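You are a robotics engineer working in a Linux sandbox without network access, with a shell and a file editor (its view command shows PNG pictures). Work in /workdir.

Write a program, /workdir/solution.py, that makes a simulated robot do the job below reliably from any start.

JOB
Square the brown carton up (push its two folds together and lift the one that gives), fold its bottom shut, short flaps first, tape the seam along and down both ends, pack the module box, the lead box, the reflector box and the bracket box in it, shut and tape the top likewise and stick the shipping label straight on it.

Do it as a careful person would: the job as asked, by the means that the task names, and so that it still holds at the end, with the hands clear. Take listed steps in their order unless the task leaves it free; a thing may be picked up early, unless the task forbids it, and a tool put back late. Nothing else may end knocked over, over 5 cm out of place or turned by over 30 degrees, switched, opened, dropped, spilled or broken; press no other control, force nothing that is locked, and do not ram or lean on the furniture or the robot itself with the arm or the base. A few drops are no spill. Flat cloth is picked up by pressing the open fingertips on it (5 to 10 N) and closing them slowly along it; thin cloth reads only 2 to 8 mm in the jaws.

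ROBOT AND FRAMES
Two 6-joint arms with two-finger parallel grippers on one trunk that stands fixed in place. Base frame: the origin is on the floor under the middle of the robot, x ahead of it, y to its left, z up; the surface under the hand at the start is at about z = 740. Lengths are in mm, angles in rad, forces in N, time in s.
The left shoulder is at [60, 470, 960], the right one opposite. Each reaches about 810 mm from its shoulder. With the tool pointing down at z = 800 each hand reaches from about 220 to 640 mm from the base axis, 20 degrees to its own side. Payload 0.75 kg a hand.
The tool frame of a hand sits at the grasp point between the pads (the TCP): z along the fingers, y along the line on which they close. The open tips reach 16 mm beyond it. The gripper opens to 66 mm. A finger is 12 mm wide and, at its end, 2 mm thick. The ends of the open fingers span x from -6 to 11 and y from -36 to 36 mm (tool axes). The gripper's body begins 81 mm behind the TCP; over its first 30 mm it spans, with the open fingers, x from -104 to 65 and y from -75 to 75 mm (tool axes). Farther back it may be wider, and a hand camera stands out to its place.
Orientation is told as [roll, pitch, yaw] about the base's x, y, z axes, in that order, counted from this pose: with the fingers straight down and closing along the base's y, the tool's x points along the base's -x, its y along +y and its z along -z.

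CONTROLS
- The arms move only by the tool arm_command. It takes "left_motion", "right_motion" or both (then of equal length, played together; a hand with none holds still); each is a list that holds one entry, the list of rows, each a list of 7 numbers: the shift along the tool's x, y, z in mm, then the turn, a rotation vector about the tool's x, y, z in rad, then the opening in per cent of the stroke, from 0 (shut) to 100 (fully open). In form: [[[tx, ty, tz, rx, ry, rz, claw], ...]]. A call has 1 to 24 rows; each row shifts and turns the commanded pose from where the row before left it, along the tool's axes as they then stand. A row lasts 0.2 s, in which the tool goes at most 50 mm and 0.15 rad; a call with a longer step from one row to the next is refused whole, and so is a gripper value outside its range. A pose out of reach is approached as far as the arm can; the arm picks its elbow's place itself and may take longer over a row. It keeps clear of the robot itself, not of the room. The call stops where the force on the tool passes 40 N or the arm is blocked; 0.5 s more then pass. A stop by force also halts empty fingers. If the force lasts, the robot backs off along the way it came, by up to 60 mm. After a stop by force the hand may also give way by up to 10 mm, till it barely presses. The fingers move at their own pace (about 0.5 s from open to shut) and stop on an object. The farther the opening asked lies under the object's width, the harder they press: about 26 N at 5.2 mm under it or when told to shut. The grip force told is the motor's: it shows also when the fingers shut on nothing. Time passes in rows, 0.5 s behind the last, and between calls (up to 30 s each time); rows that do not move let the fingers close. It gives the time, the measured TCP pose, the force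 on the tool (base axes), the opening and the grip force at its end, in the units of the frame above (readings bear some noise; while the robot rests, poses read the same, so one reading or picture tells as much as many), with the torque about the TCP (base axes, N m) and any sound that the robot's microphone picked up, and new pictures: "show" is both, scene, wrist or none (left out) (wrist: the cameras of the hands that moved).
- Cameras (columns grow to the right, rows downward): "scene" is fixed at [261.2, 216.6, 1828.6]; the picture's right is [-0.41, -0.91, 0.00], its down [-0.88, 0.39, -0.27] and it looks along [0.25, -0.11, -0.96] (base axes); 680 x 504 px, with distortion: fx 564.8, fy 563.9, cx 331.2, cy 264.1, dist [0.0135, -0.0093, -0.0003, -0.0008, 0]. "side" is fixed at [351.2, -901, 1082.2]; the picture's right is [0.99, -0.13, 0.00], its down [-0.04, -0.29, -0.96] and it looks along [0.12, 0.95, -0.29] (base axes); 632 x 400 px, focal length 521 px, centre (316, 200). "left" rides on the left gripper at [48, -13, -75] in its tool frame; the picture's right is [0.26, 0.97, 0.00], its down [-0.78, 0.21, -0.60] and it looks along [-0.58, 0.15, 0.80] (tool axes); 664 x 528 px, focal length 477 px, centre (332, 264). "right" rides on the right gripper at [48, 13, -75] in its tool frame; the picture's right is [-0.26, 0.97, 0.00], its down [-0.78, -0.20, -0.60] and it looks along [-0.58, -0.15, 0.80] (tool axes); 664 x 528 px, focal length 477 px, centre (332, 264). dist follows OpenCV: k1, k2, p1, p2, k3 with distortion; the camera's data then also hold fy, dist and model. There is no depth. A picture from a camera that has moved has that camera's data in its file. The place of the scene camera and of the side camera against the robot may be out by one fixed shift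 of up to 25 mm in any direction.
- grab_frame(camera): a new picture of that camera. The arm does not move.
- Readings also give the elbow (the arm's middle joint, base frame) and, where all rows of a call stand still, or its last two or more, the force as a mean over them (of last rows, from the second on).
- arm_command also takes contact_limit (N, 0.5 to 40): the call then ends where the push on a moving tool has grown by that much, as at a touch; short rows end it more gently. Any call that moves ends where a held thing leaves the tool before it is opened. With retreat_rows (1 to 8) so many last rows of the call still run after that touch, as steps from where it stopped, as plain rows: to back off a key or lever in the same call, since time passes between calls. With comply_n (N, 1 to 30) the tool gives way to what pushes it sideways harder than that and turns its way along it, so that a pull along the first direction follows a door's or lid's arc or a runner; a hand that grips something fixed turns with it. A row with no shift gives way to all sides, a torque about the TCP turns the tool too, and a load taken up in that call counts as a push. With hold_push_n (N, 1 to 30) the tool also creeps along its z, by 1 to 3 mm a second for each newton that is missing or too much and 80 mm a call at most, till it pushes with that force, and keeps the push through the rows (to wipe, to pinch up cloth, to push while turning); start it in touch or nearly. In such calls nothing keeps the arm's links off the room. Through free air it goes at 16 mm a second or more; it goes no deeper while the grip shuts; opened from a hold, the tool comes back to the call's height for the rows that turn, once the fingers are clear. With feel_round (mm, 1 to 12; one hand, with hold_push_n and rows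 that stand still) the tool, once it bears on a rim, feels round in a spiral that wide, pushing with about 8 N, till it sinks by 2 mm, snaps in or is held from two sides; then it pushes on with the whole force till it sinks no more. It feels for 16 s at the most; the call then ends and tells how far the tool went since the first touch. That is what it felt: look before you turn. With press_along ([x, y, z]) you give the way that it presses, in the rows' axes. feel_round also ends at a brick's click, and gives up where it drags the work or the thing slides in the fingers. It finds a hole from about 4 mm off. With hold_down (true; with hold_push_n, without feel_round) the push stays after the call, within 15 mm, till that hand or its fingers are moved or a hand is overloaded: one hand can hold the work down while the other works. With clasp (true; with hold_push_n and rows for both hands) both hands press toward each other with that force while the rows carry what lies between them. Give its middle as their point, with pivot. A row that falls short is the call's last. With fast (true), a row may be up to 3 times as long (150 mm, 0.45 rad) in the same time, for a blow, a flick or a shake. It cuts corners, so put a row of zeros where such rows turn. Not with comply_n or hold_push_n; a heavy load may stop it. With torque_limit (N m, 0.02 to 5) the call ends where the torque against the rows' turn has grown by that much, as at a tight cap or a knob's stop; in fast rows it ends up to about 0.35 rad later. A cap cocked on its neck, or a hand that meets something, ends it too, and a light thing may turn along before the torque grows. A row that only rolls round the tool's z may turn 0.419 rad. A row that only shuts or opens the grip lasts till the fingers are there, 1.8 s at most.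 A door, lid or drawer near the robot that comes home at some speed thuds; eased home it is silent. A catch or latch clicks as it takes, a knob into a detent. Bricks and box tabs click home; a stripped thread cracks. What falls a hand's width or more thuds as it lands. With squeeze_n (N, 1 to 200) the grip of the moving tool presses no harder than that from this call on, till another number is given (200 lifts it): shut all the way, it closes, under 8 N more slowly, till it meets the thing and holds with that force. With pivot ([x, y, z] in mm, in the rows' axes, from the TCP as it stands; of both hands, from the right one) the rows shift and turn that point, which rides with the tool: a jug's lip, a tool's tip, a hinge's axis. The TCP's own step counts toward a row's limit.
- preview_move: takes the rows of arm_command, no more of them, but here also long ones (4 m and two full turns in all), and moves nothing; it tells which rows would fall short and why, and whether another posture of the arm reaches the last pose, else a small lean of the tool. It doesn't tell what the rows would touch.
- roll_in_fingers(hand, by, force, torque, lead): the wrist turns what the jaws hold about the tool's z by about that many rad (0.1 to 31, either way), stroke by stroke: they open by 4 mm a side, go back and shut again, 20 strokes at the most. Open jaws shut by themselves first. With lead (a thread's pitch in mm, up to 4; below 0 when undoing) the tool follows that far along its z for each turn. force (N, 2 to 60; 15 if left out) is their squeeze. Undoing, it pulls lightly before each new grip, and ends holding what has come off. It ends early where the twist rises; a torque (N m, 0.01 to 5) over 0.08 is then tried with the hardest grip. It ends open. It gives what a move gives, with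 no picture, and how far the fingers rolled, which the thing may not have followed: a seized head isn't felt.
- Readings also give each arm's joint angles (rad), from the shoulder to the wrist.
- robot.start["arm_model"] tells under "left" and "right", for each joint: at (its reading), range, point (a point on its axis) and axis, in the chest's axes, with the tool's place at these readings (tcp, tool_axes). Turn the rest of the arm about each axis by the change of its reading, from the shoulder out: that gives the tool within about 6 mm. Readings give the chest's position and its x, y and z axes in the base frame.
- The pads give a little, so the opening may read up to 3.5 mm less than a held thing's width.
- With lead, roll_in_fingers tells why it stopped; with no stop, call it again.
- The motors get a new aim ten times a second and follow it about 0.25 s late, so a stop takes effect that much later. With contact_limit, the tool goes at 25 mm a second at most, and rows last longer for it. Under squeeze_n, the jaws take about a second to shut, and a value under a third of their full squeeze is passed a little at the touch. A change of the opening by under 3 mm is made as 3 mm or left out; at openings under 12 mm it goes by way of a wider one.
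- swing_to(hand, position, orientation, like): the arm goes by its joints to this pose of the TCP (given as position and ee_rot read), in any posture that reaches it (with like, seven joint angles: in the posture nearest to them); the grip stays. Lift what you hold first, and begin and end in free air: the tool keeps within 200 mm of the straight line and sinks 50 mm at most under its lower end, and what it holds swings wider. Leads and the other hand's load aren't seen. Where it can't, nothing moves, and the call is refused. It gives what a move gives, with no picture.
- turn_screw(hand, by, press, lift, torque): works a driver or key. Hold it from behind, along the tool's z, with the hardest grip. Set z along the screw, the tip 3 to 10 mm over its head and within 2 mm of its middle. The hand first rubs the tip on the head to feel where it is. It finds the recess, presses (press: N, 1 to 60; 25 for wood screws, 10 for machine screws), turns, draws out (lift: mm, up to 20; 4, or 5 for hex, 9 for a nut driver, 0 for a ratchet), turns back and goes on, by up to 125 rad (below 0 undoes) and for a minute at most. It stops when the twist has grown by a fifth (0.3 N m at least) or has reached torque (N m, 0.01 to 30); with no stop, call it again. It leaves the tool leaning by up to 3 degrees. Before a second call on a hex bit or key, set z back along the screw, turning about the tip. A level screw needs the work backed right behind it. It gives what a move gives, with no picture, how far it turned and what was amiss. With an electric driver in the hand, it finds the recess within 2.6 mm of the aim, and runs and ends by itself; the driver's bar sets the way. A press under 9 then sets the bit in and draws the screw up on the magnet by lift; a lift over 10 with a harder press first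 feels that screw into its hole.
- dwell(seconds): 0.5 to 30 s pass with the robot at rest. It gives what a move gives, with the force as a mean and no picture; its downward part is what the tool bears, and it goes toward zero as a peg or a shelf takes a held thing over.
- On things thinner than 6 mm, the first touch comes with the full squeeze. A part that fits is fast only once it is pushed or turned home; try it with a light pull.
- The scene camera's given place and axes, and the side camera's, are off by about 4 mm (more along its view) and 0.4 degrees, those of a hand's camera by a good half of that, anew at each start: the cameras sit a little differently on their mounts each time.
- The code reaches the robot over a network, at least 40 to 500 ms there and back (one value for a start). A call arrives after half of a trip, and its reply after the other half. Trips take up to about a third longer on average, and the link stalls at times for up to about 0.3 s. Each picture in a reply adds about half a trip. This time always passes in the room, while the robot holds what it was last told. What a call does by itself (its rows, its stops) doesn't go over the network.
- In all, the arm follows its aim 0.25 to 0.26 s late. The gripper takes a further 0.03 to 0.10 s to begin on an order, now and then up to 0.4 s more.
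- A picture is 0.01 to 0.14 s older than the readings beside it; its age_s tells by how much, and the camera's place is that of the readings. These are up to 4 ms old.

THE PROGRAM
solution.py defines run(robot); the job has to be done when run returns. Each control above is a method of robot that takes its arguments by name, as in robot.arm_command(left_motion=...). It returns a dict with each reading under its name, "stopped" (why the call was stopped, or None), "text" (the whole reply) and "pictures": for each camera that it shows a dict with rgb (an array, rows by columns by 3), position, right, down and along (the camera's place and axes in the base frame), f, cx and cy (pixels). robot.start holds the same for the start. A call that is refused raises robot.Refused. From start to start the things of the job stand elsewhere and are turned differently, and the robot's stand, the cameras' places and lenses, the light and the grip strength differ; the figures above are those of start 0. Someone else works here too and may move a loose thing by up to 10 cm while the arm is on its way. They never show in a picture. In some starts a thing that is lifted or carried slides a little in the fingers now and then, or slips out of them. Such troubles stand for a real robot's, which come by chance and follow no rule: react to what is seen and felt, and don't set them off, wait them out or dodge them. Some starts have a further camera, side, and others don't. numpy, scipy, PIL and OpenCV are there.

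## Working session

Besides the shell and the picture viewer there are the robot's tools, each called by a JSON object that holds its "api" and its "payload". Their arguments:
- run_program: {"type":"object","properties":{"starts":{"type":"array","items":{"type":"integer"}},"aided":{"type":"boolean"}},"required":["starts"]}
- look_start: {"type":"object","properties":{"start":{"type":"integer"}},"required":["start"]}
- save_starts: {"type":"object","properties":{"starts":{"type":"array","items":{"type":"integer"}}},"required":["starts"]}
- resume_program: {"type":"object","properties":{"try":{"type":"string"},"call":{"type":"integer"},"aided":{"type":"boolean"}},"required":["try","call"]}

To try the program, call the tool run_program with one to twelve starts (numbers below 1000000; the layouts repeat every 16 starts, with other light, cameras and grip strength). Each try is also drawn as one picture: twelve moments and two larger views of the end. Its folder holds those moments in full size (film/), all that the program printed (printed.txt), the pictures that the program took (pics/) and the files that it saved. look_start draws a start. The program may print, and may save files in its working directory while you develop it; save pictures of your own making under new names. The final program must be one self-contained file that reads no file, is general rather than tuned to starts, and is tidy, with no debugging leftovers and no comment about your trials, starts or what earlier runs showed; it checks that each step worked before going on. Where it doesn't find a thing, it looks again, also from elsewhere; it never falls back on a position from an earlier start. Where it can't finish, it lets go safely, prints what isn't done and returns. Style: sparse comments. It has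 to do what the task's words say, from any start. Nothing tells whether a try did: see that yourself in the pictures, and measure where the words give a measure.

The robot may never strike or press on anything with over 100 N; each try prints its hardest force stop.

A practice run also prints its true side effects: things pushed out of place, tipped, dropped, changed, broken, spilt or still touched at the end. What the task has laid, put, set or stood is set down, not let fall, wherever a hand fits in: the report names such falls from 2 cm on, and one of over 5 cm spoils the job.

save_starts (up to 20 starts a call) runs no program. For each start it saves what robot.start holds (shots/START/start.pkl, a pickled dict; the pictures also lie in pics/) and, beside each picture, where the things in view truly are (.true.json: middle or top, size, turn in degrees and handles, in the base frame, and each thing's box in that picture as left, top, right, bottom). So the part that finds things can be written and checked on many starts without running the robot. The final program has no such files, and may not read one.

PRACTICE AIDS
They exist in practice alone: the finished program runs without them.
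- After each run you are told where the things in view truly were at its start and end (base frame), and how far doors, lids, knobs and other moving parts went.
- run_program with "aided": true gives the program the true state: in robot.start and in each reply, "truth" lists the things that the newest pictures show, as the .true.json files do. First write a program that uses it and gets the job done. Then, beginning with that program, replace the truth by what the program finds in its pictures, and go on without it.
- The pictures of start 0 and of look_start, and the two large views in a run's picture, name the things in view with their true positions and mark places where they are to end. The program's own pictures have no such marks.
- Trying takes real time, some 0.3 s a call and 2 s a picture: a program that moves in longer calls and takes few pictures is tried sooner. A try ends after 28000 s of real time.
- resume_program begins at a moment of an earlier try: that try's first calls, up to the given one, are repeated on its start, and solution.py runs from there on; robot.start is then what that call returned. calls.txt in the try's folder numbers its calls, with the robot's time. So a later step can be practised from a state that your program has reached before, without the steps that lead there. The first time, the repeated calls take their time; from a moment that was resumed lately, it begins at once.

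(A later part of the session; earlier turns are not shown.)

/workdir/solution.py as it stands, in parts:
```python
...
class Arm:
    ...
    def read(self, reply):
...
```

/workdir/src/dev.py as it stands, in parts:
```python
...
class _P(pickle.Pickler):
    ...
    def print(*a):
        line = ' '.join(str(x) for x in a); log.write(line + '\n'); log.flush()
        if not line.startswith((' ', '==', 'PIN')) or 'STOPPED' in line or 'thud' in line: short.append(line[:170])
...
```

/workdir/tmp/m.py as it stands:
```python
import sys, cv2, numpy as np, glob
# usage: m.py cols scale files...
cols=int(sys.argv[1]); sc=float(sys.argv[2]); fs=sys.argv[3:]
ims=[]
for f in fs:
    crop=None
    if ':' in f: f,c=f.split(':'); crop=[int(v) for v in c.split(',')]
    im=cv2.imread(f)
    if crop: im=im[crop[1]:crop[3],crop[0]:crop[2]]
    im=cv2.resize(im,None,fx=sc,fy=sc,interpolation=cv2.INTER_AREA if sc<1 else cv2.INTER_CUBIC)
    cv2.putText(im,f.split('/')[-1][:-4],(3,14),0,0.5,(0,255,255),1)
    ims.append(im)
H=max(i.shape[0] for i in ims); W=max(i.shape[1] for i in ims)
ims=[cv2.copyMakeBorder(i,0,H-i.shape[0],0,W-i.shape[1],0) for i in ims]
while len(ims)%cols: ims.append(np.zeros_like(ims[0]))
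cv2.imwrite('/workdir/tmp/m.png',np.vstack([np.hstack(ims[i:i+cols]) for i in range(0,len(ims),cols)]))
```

View /workdir/tmp/e.png

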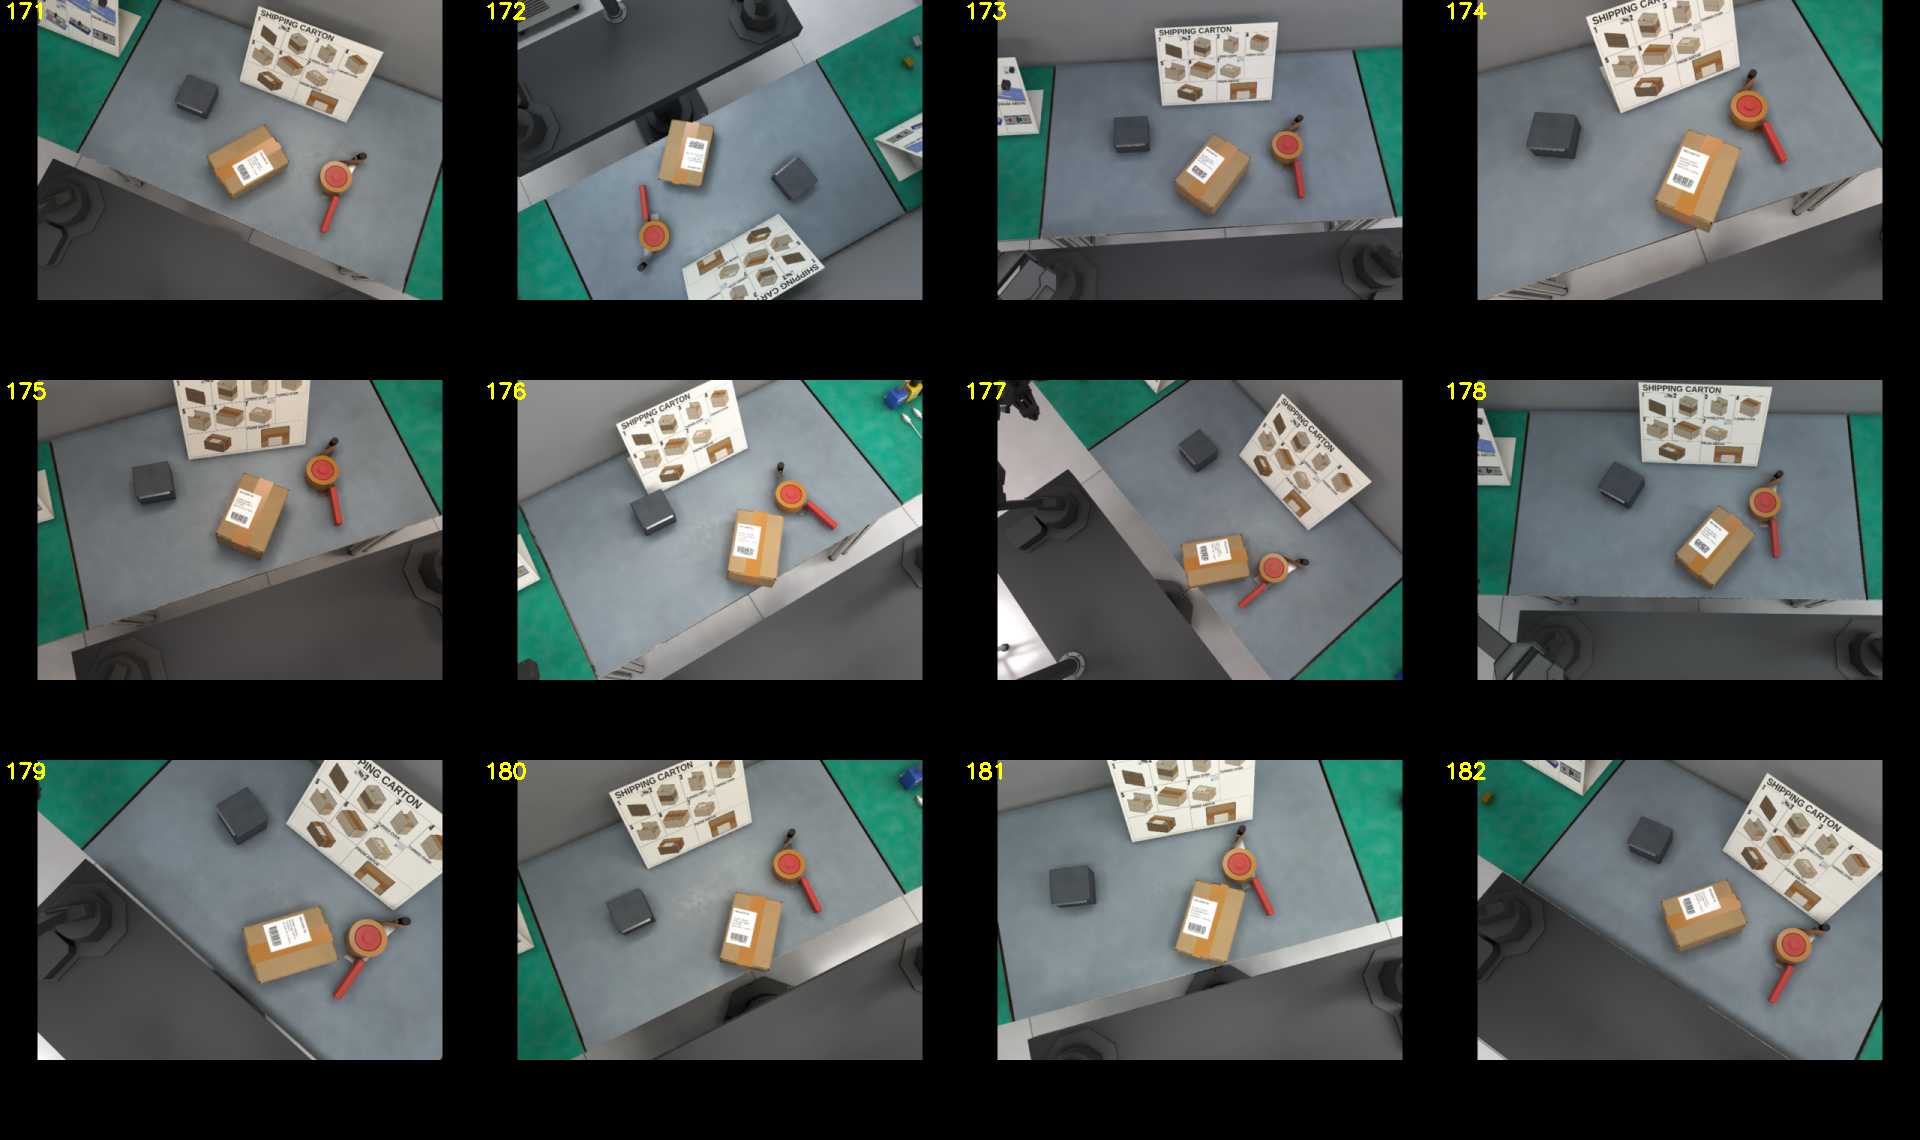

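View /workdir/tmp/t1.png

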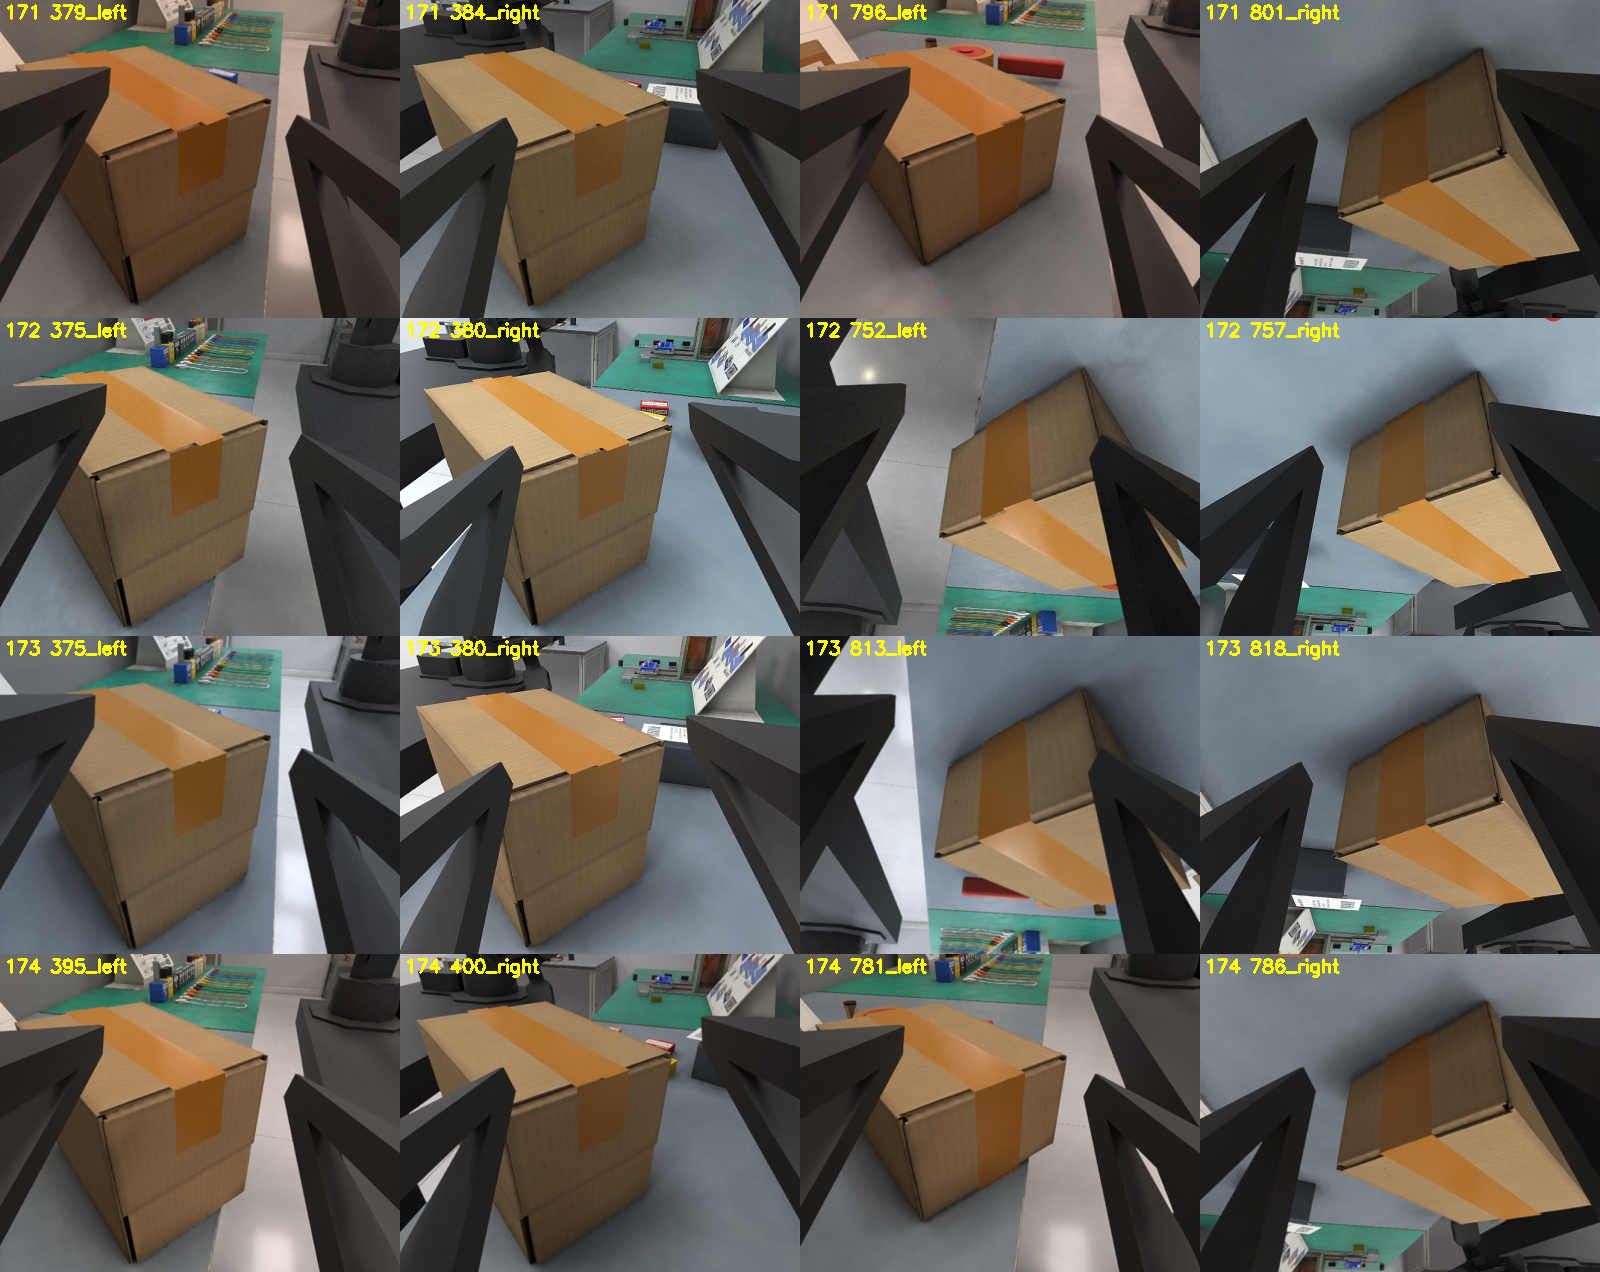

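View /workdir/tmp/t2.png

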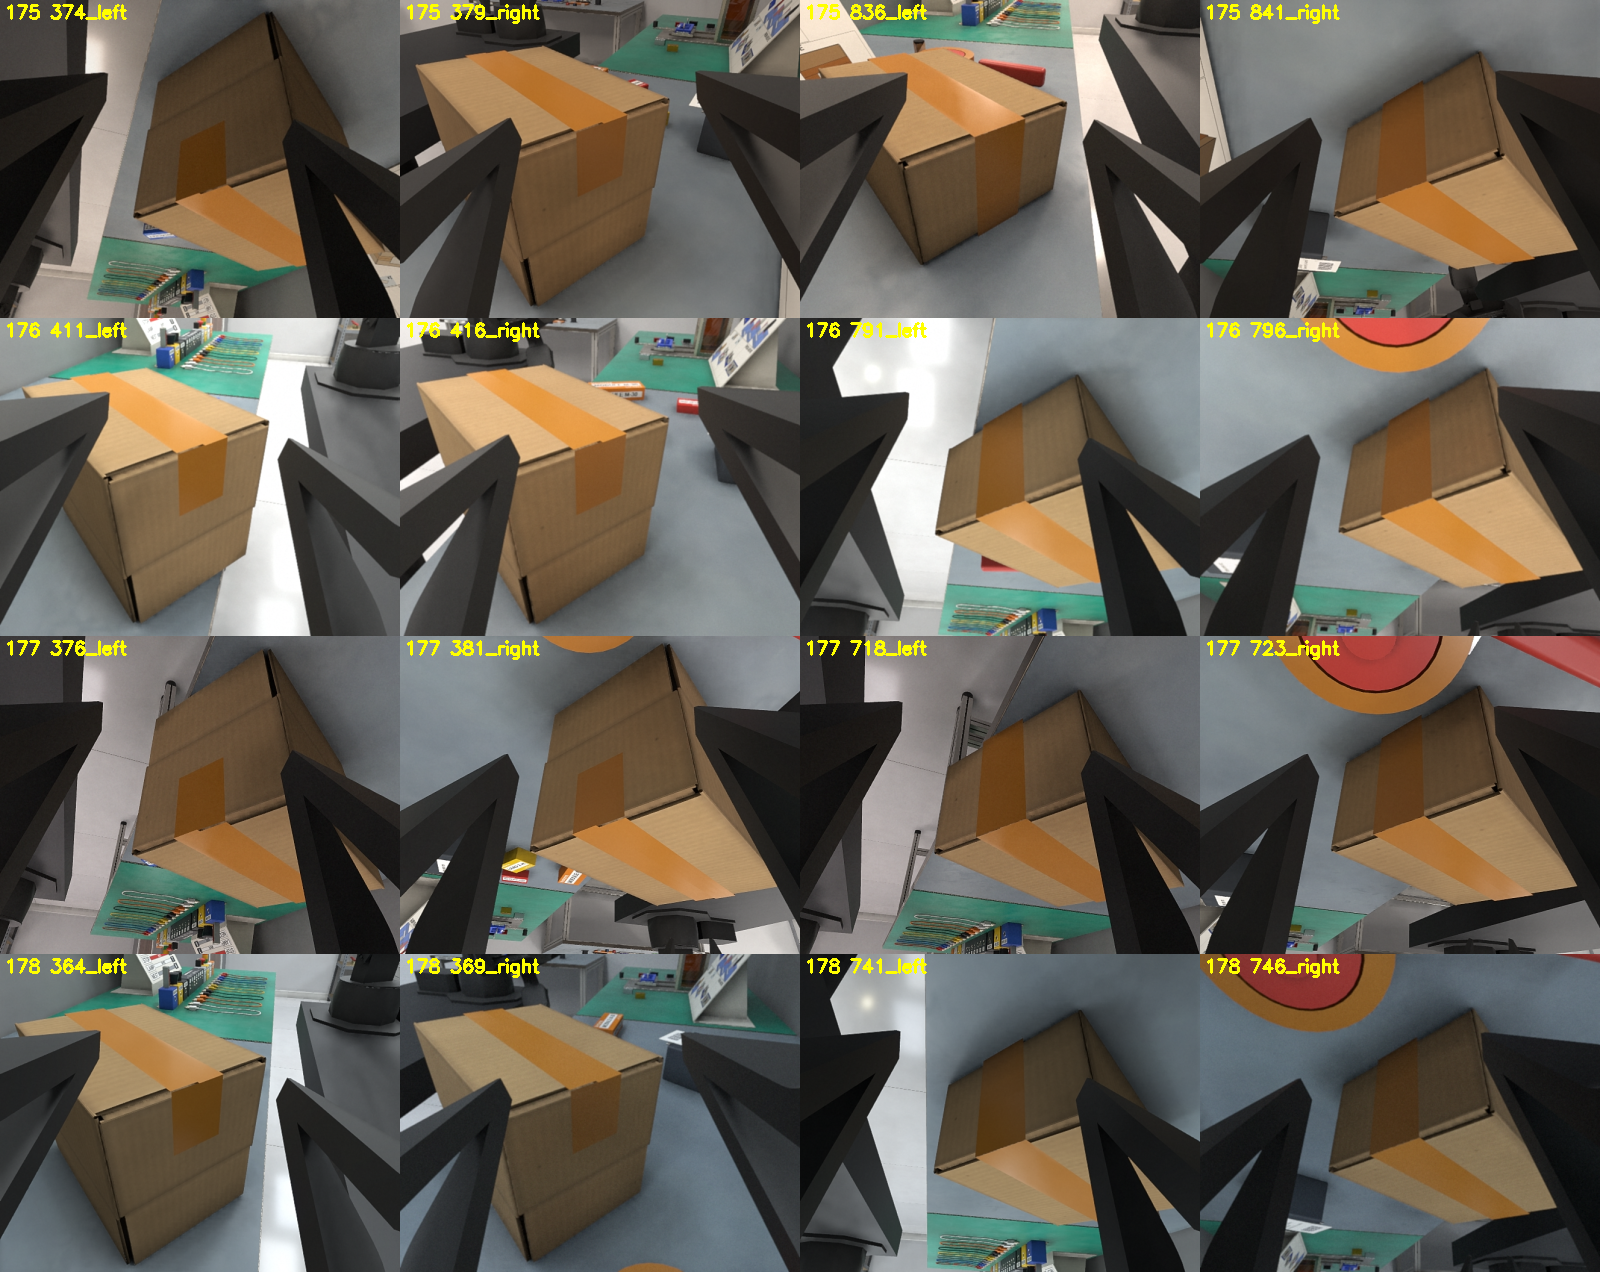

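View /workdir/tmp/t3.png

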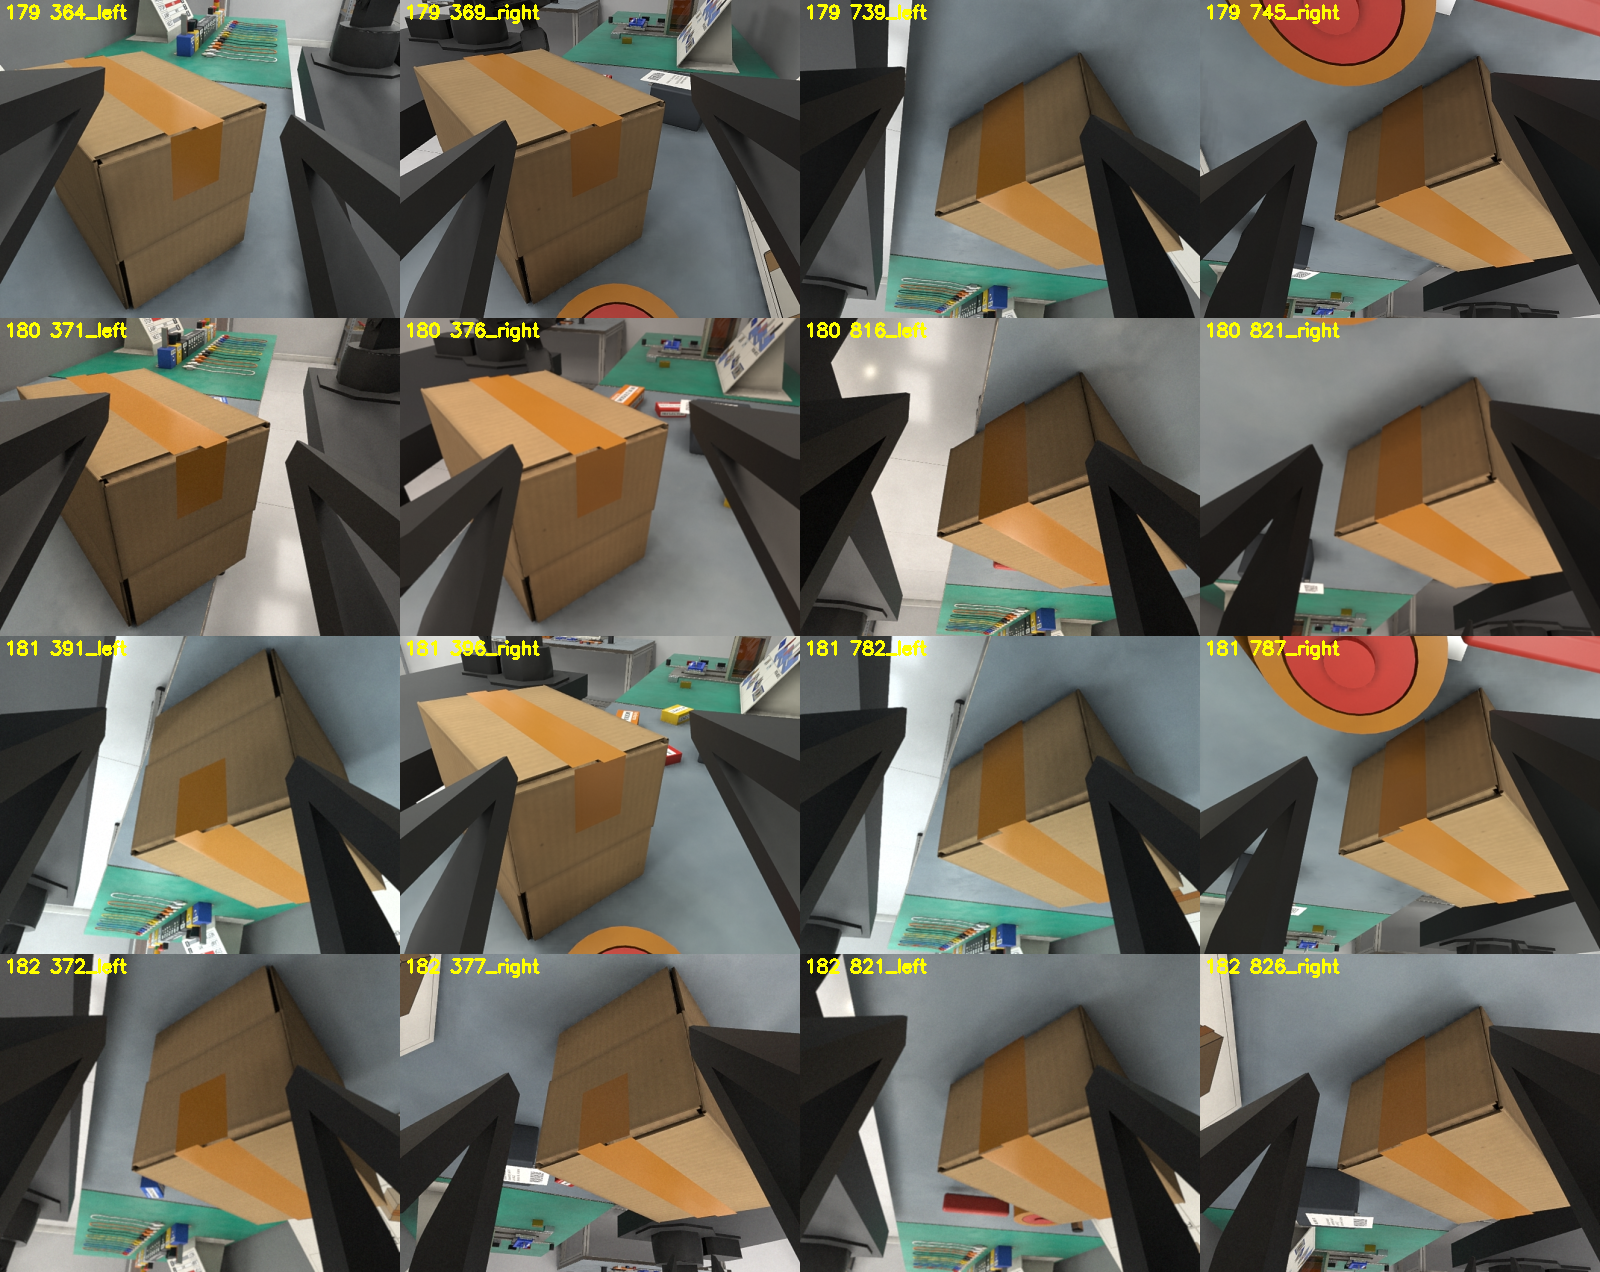

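```bash
cd /workdir && P=runs/137_start180/pics; python3 tmp/m.py 3 0.85 $P/610_scene.png $P/628_scene.png $P/634_left.png $P/643_right.png $P/679_scene.png $P/698_scene.png; cmp solution.py runs/137_start180/solution.py && echo same; grep -n "^import\|^from\|open(\|pickle\|truth" solution.py; grep -n "#" solution.py | grep -v -- "------" | cut -c1-170; grep -n "print(" solution.py
```

```text
same
2:from contextlib import suppress
3:from itertools import combinations, product
5:import cv2
6:import numpy as np
7:from scipy.ndimage import gaussian_filter1d, map_coordinates
8:from scipy.optimize import least_squares
9:from scipy.spatial.transform import Rotation
132:# mass (kg) of upper arm, forearm, wrist and hand
134:# joint stiffness in N m per rad
224:        # At the wrist's dead point the forearm need not roll.
1060:# hue from, hue to, least saturation
1063:# the white panel that parts a box's colour
1071:# heights of the long flaps' hinges, standing on the open top flaps and on the shut bottom
1198:        # How unlikely it is that a box stands so high.
1261:        # The gun's weight would twist it in fingers that point up or down.
1344:            # Where someone else moves it from its place, that is its new place.
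1858:    # The finger creeps under the fold till it is wedged; if it is held up sooner, it drags on the table.
1968:            # A fold that widens comes loose in the fingers.
2425:# The roller's track: along the seam, over the carton's top, the gun's pitch, the shares of the hand's lead and of its push
2426:# on an end wall, and the push down.
2440:# How far the fingers stand open when the handle is levered round in them by so many degrees.
3114:            print(f"{step.__name__.replace('_', ' ')}: {trouble}")
3129:            print(f"standing back: {trouble}")
3151:            print("Not done:", ", ".join(name for name, _ in STEPS[n:]))
```

View /workdir/tmp/m.png

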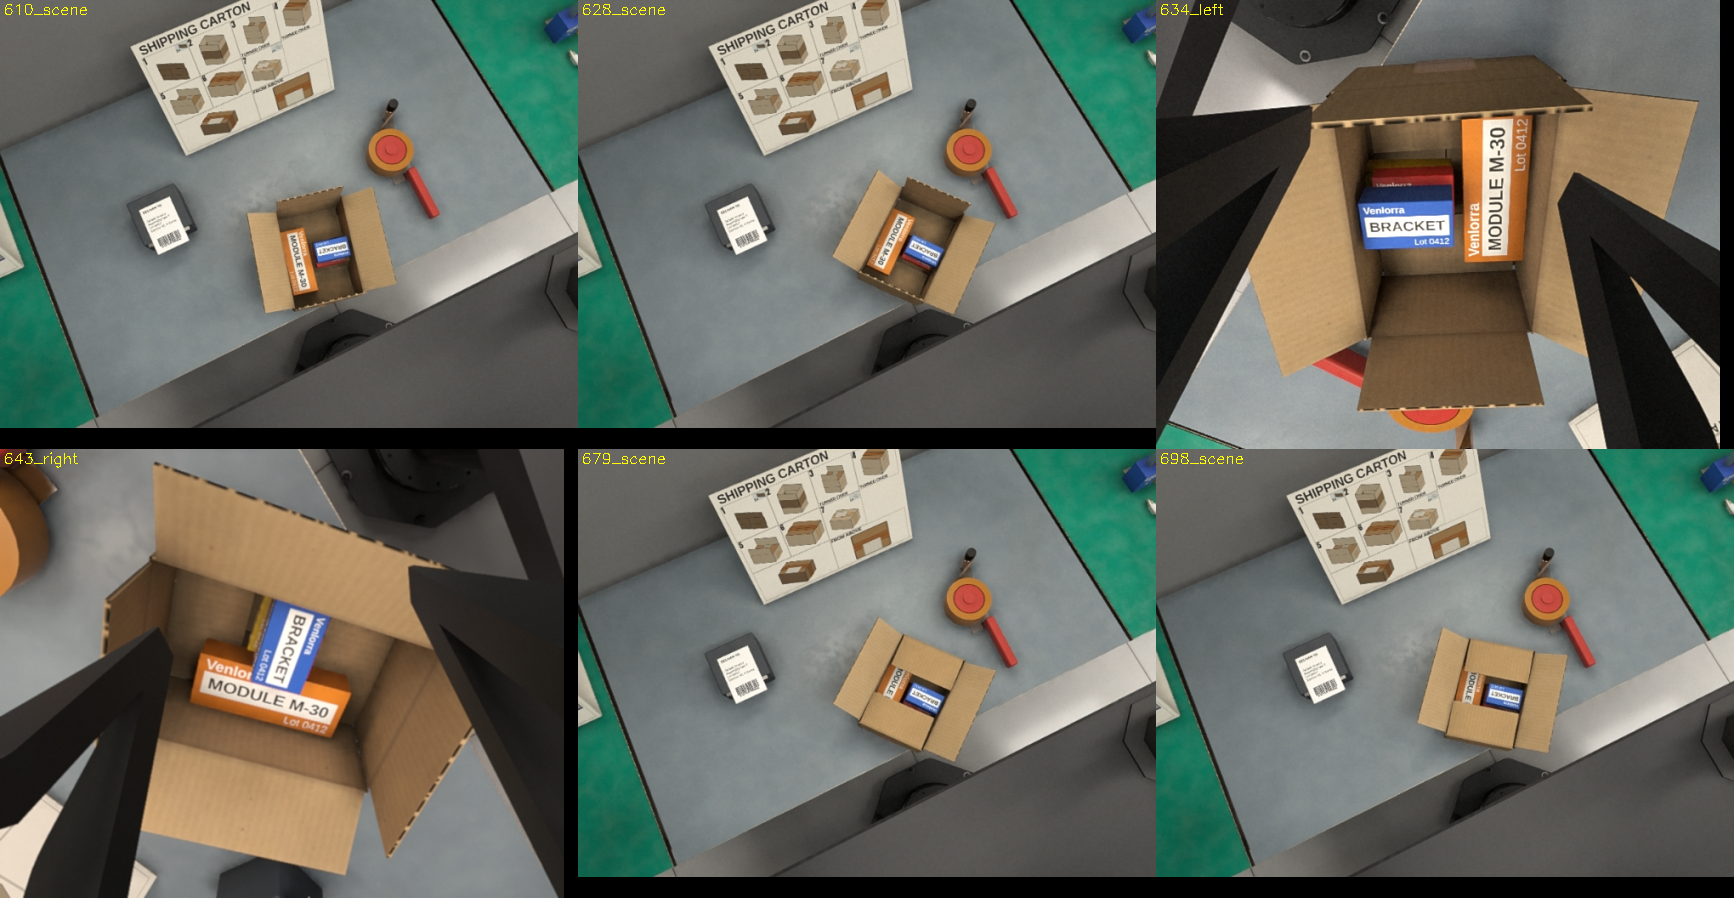

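```bash
cd /workdir && cmp solution.py old/solution_0432.py && echo identical && python3 -c "import ast;ast.parse(open('solution.py').read());print('parses')" && wc -l solution.py && grep -nE "\bopen\(|pickle|np\.load|imread|imwrite|\"truth\"|'truth'" solution.py | head
```

```text
identical
parses
3153 solution.py
```

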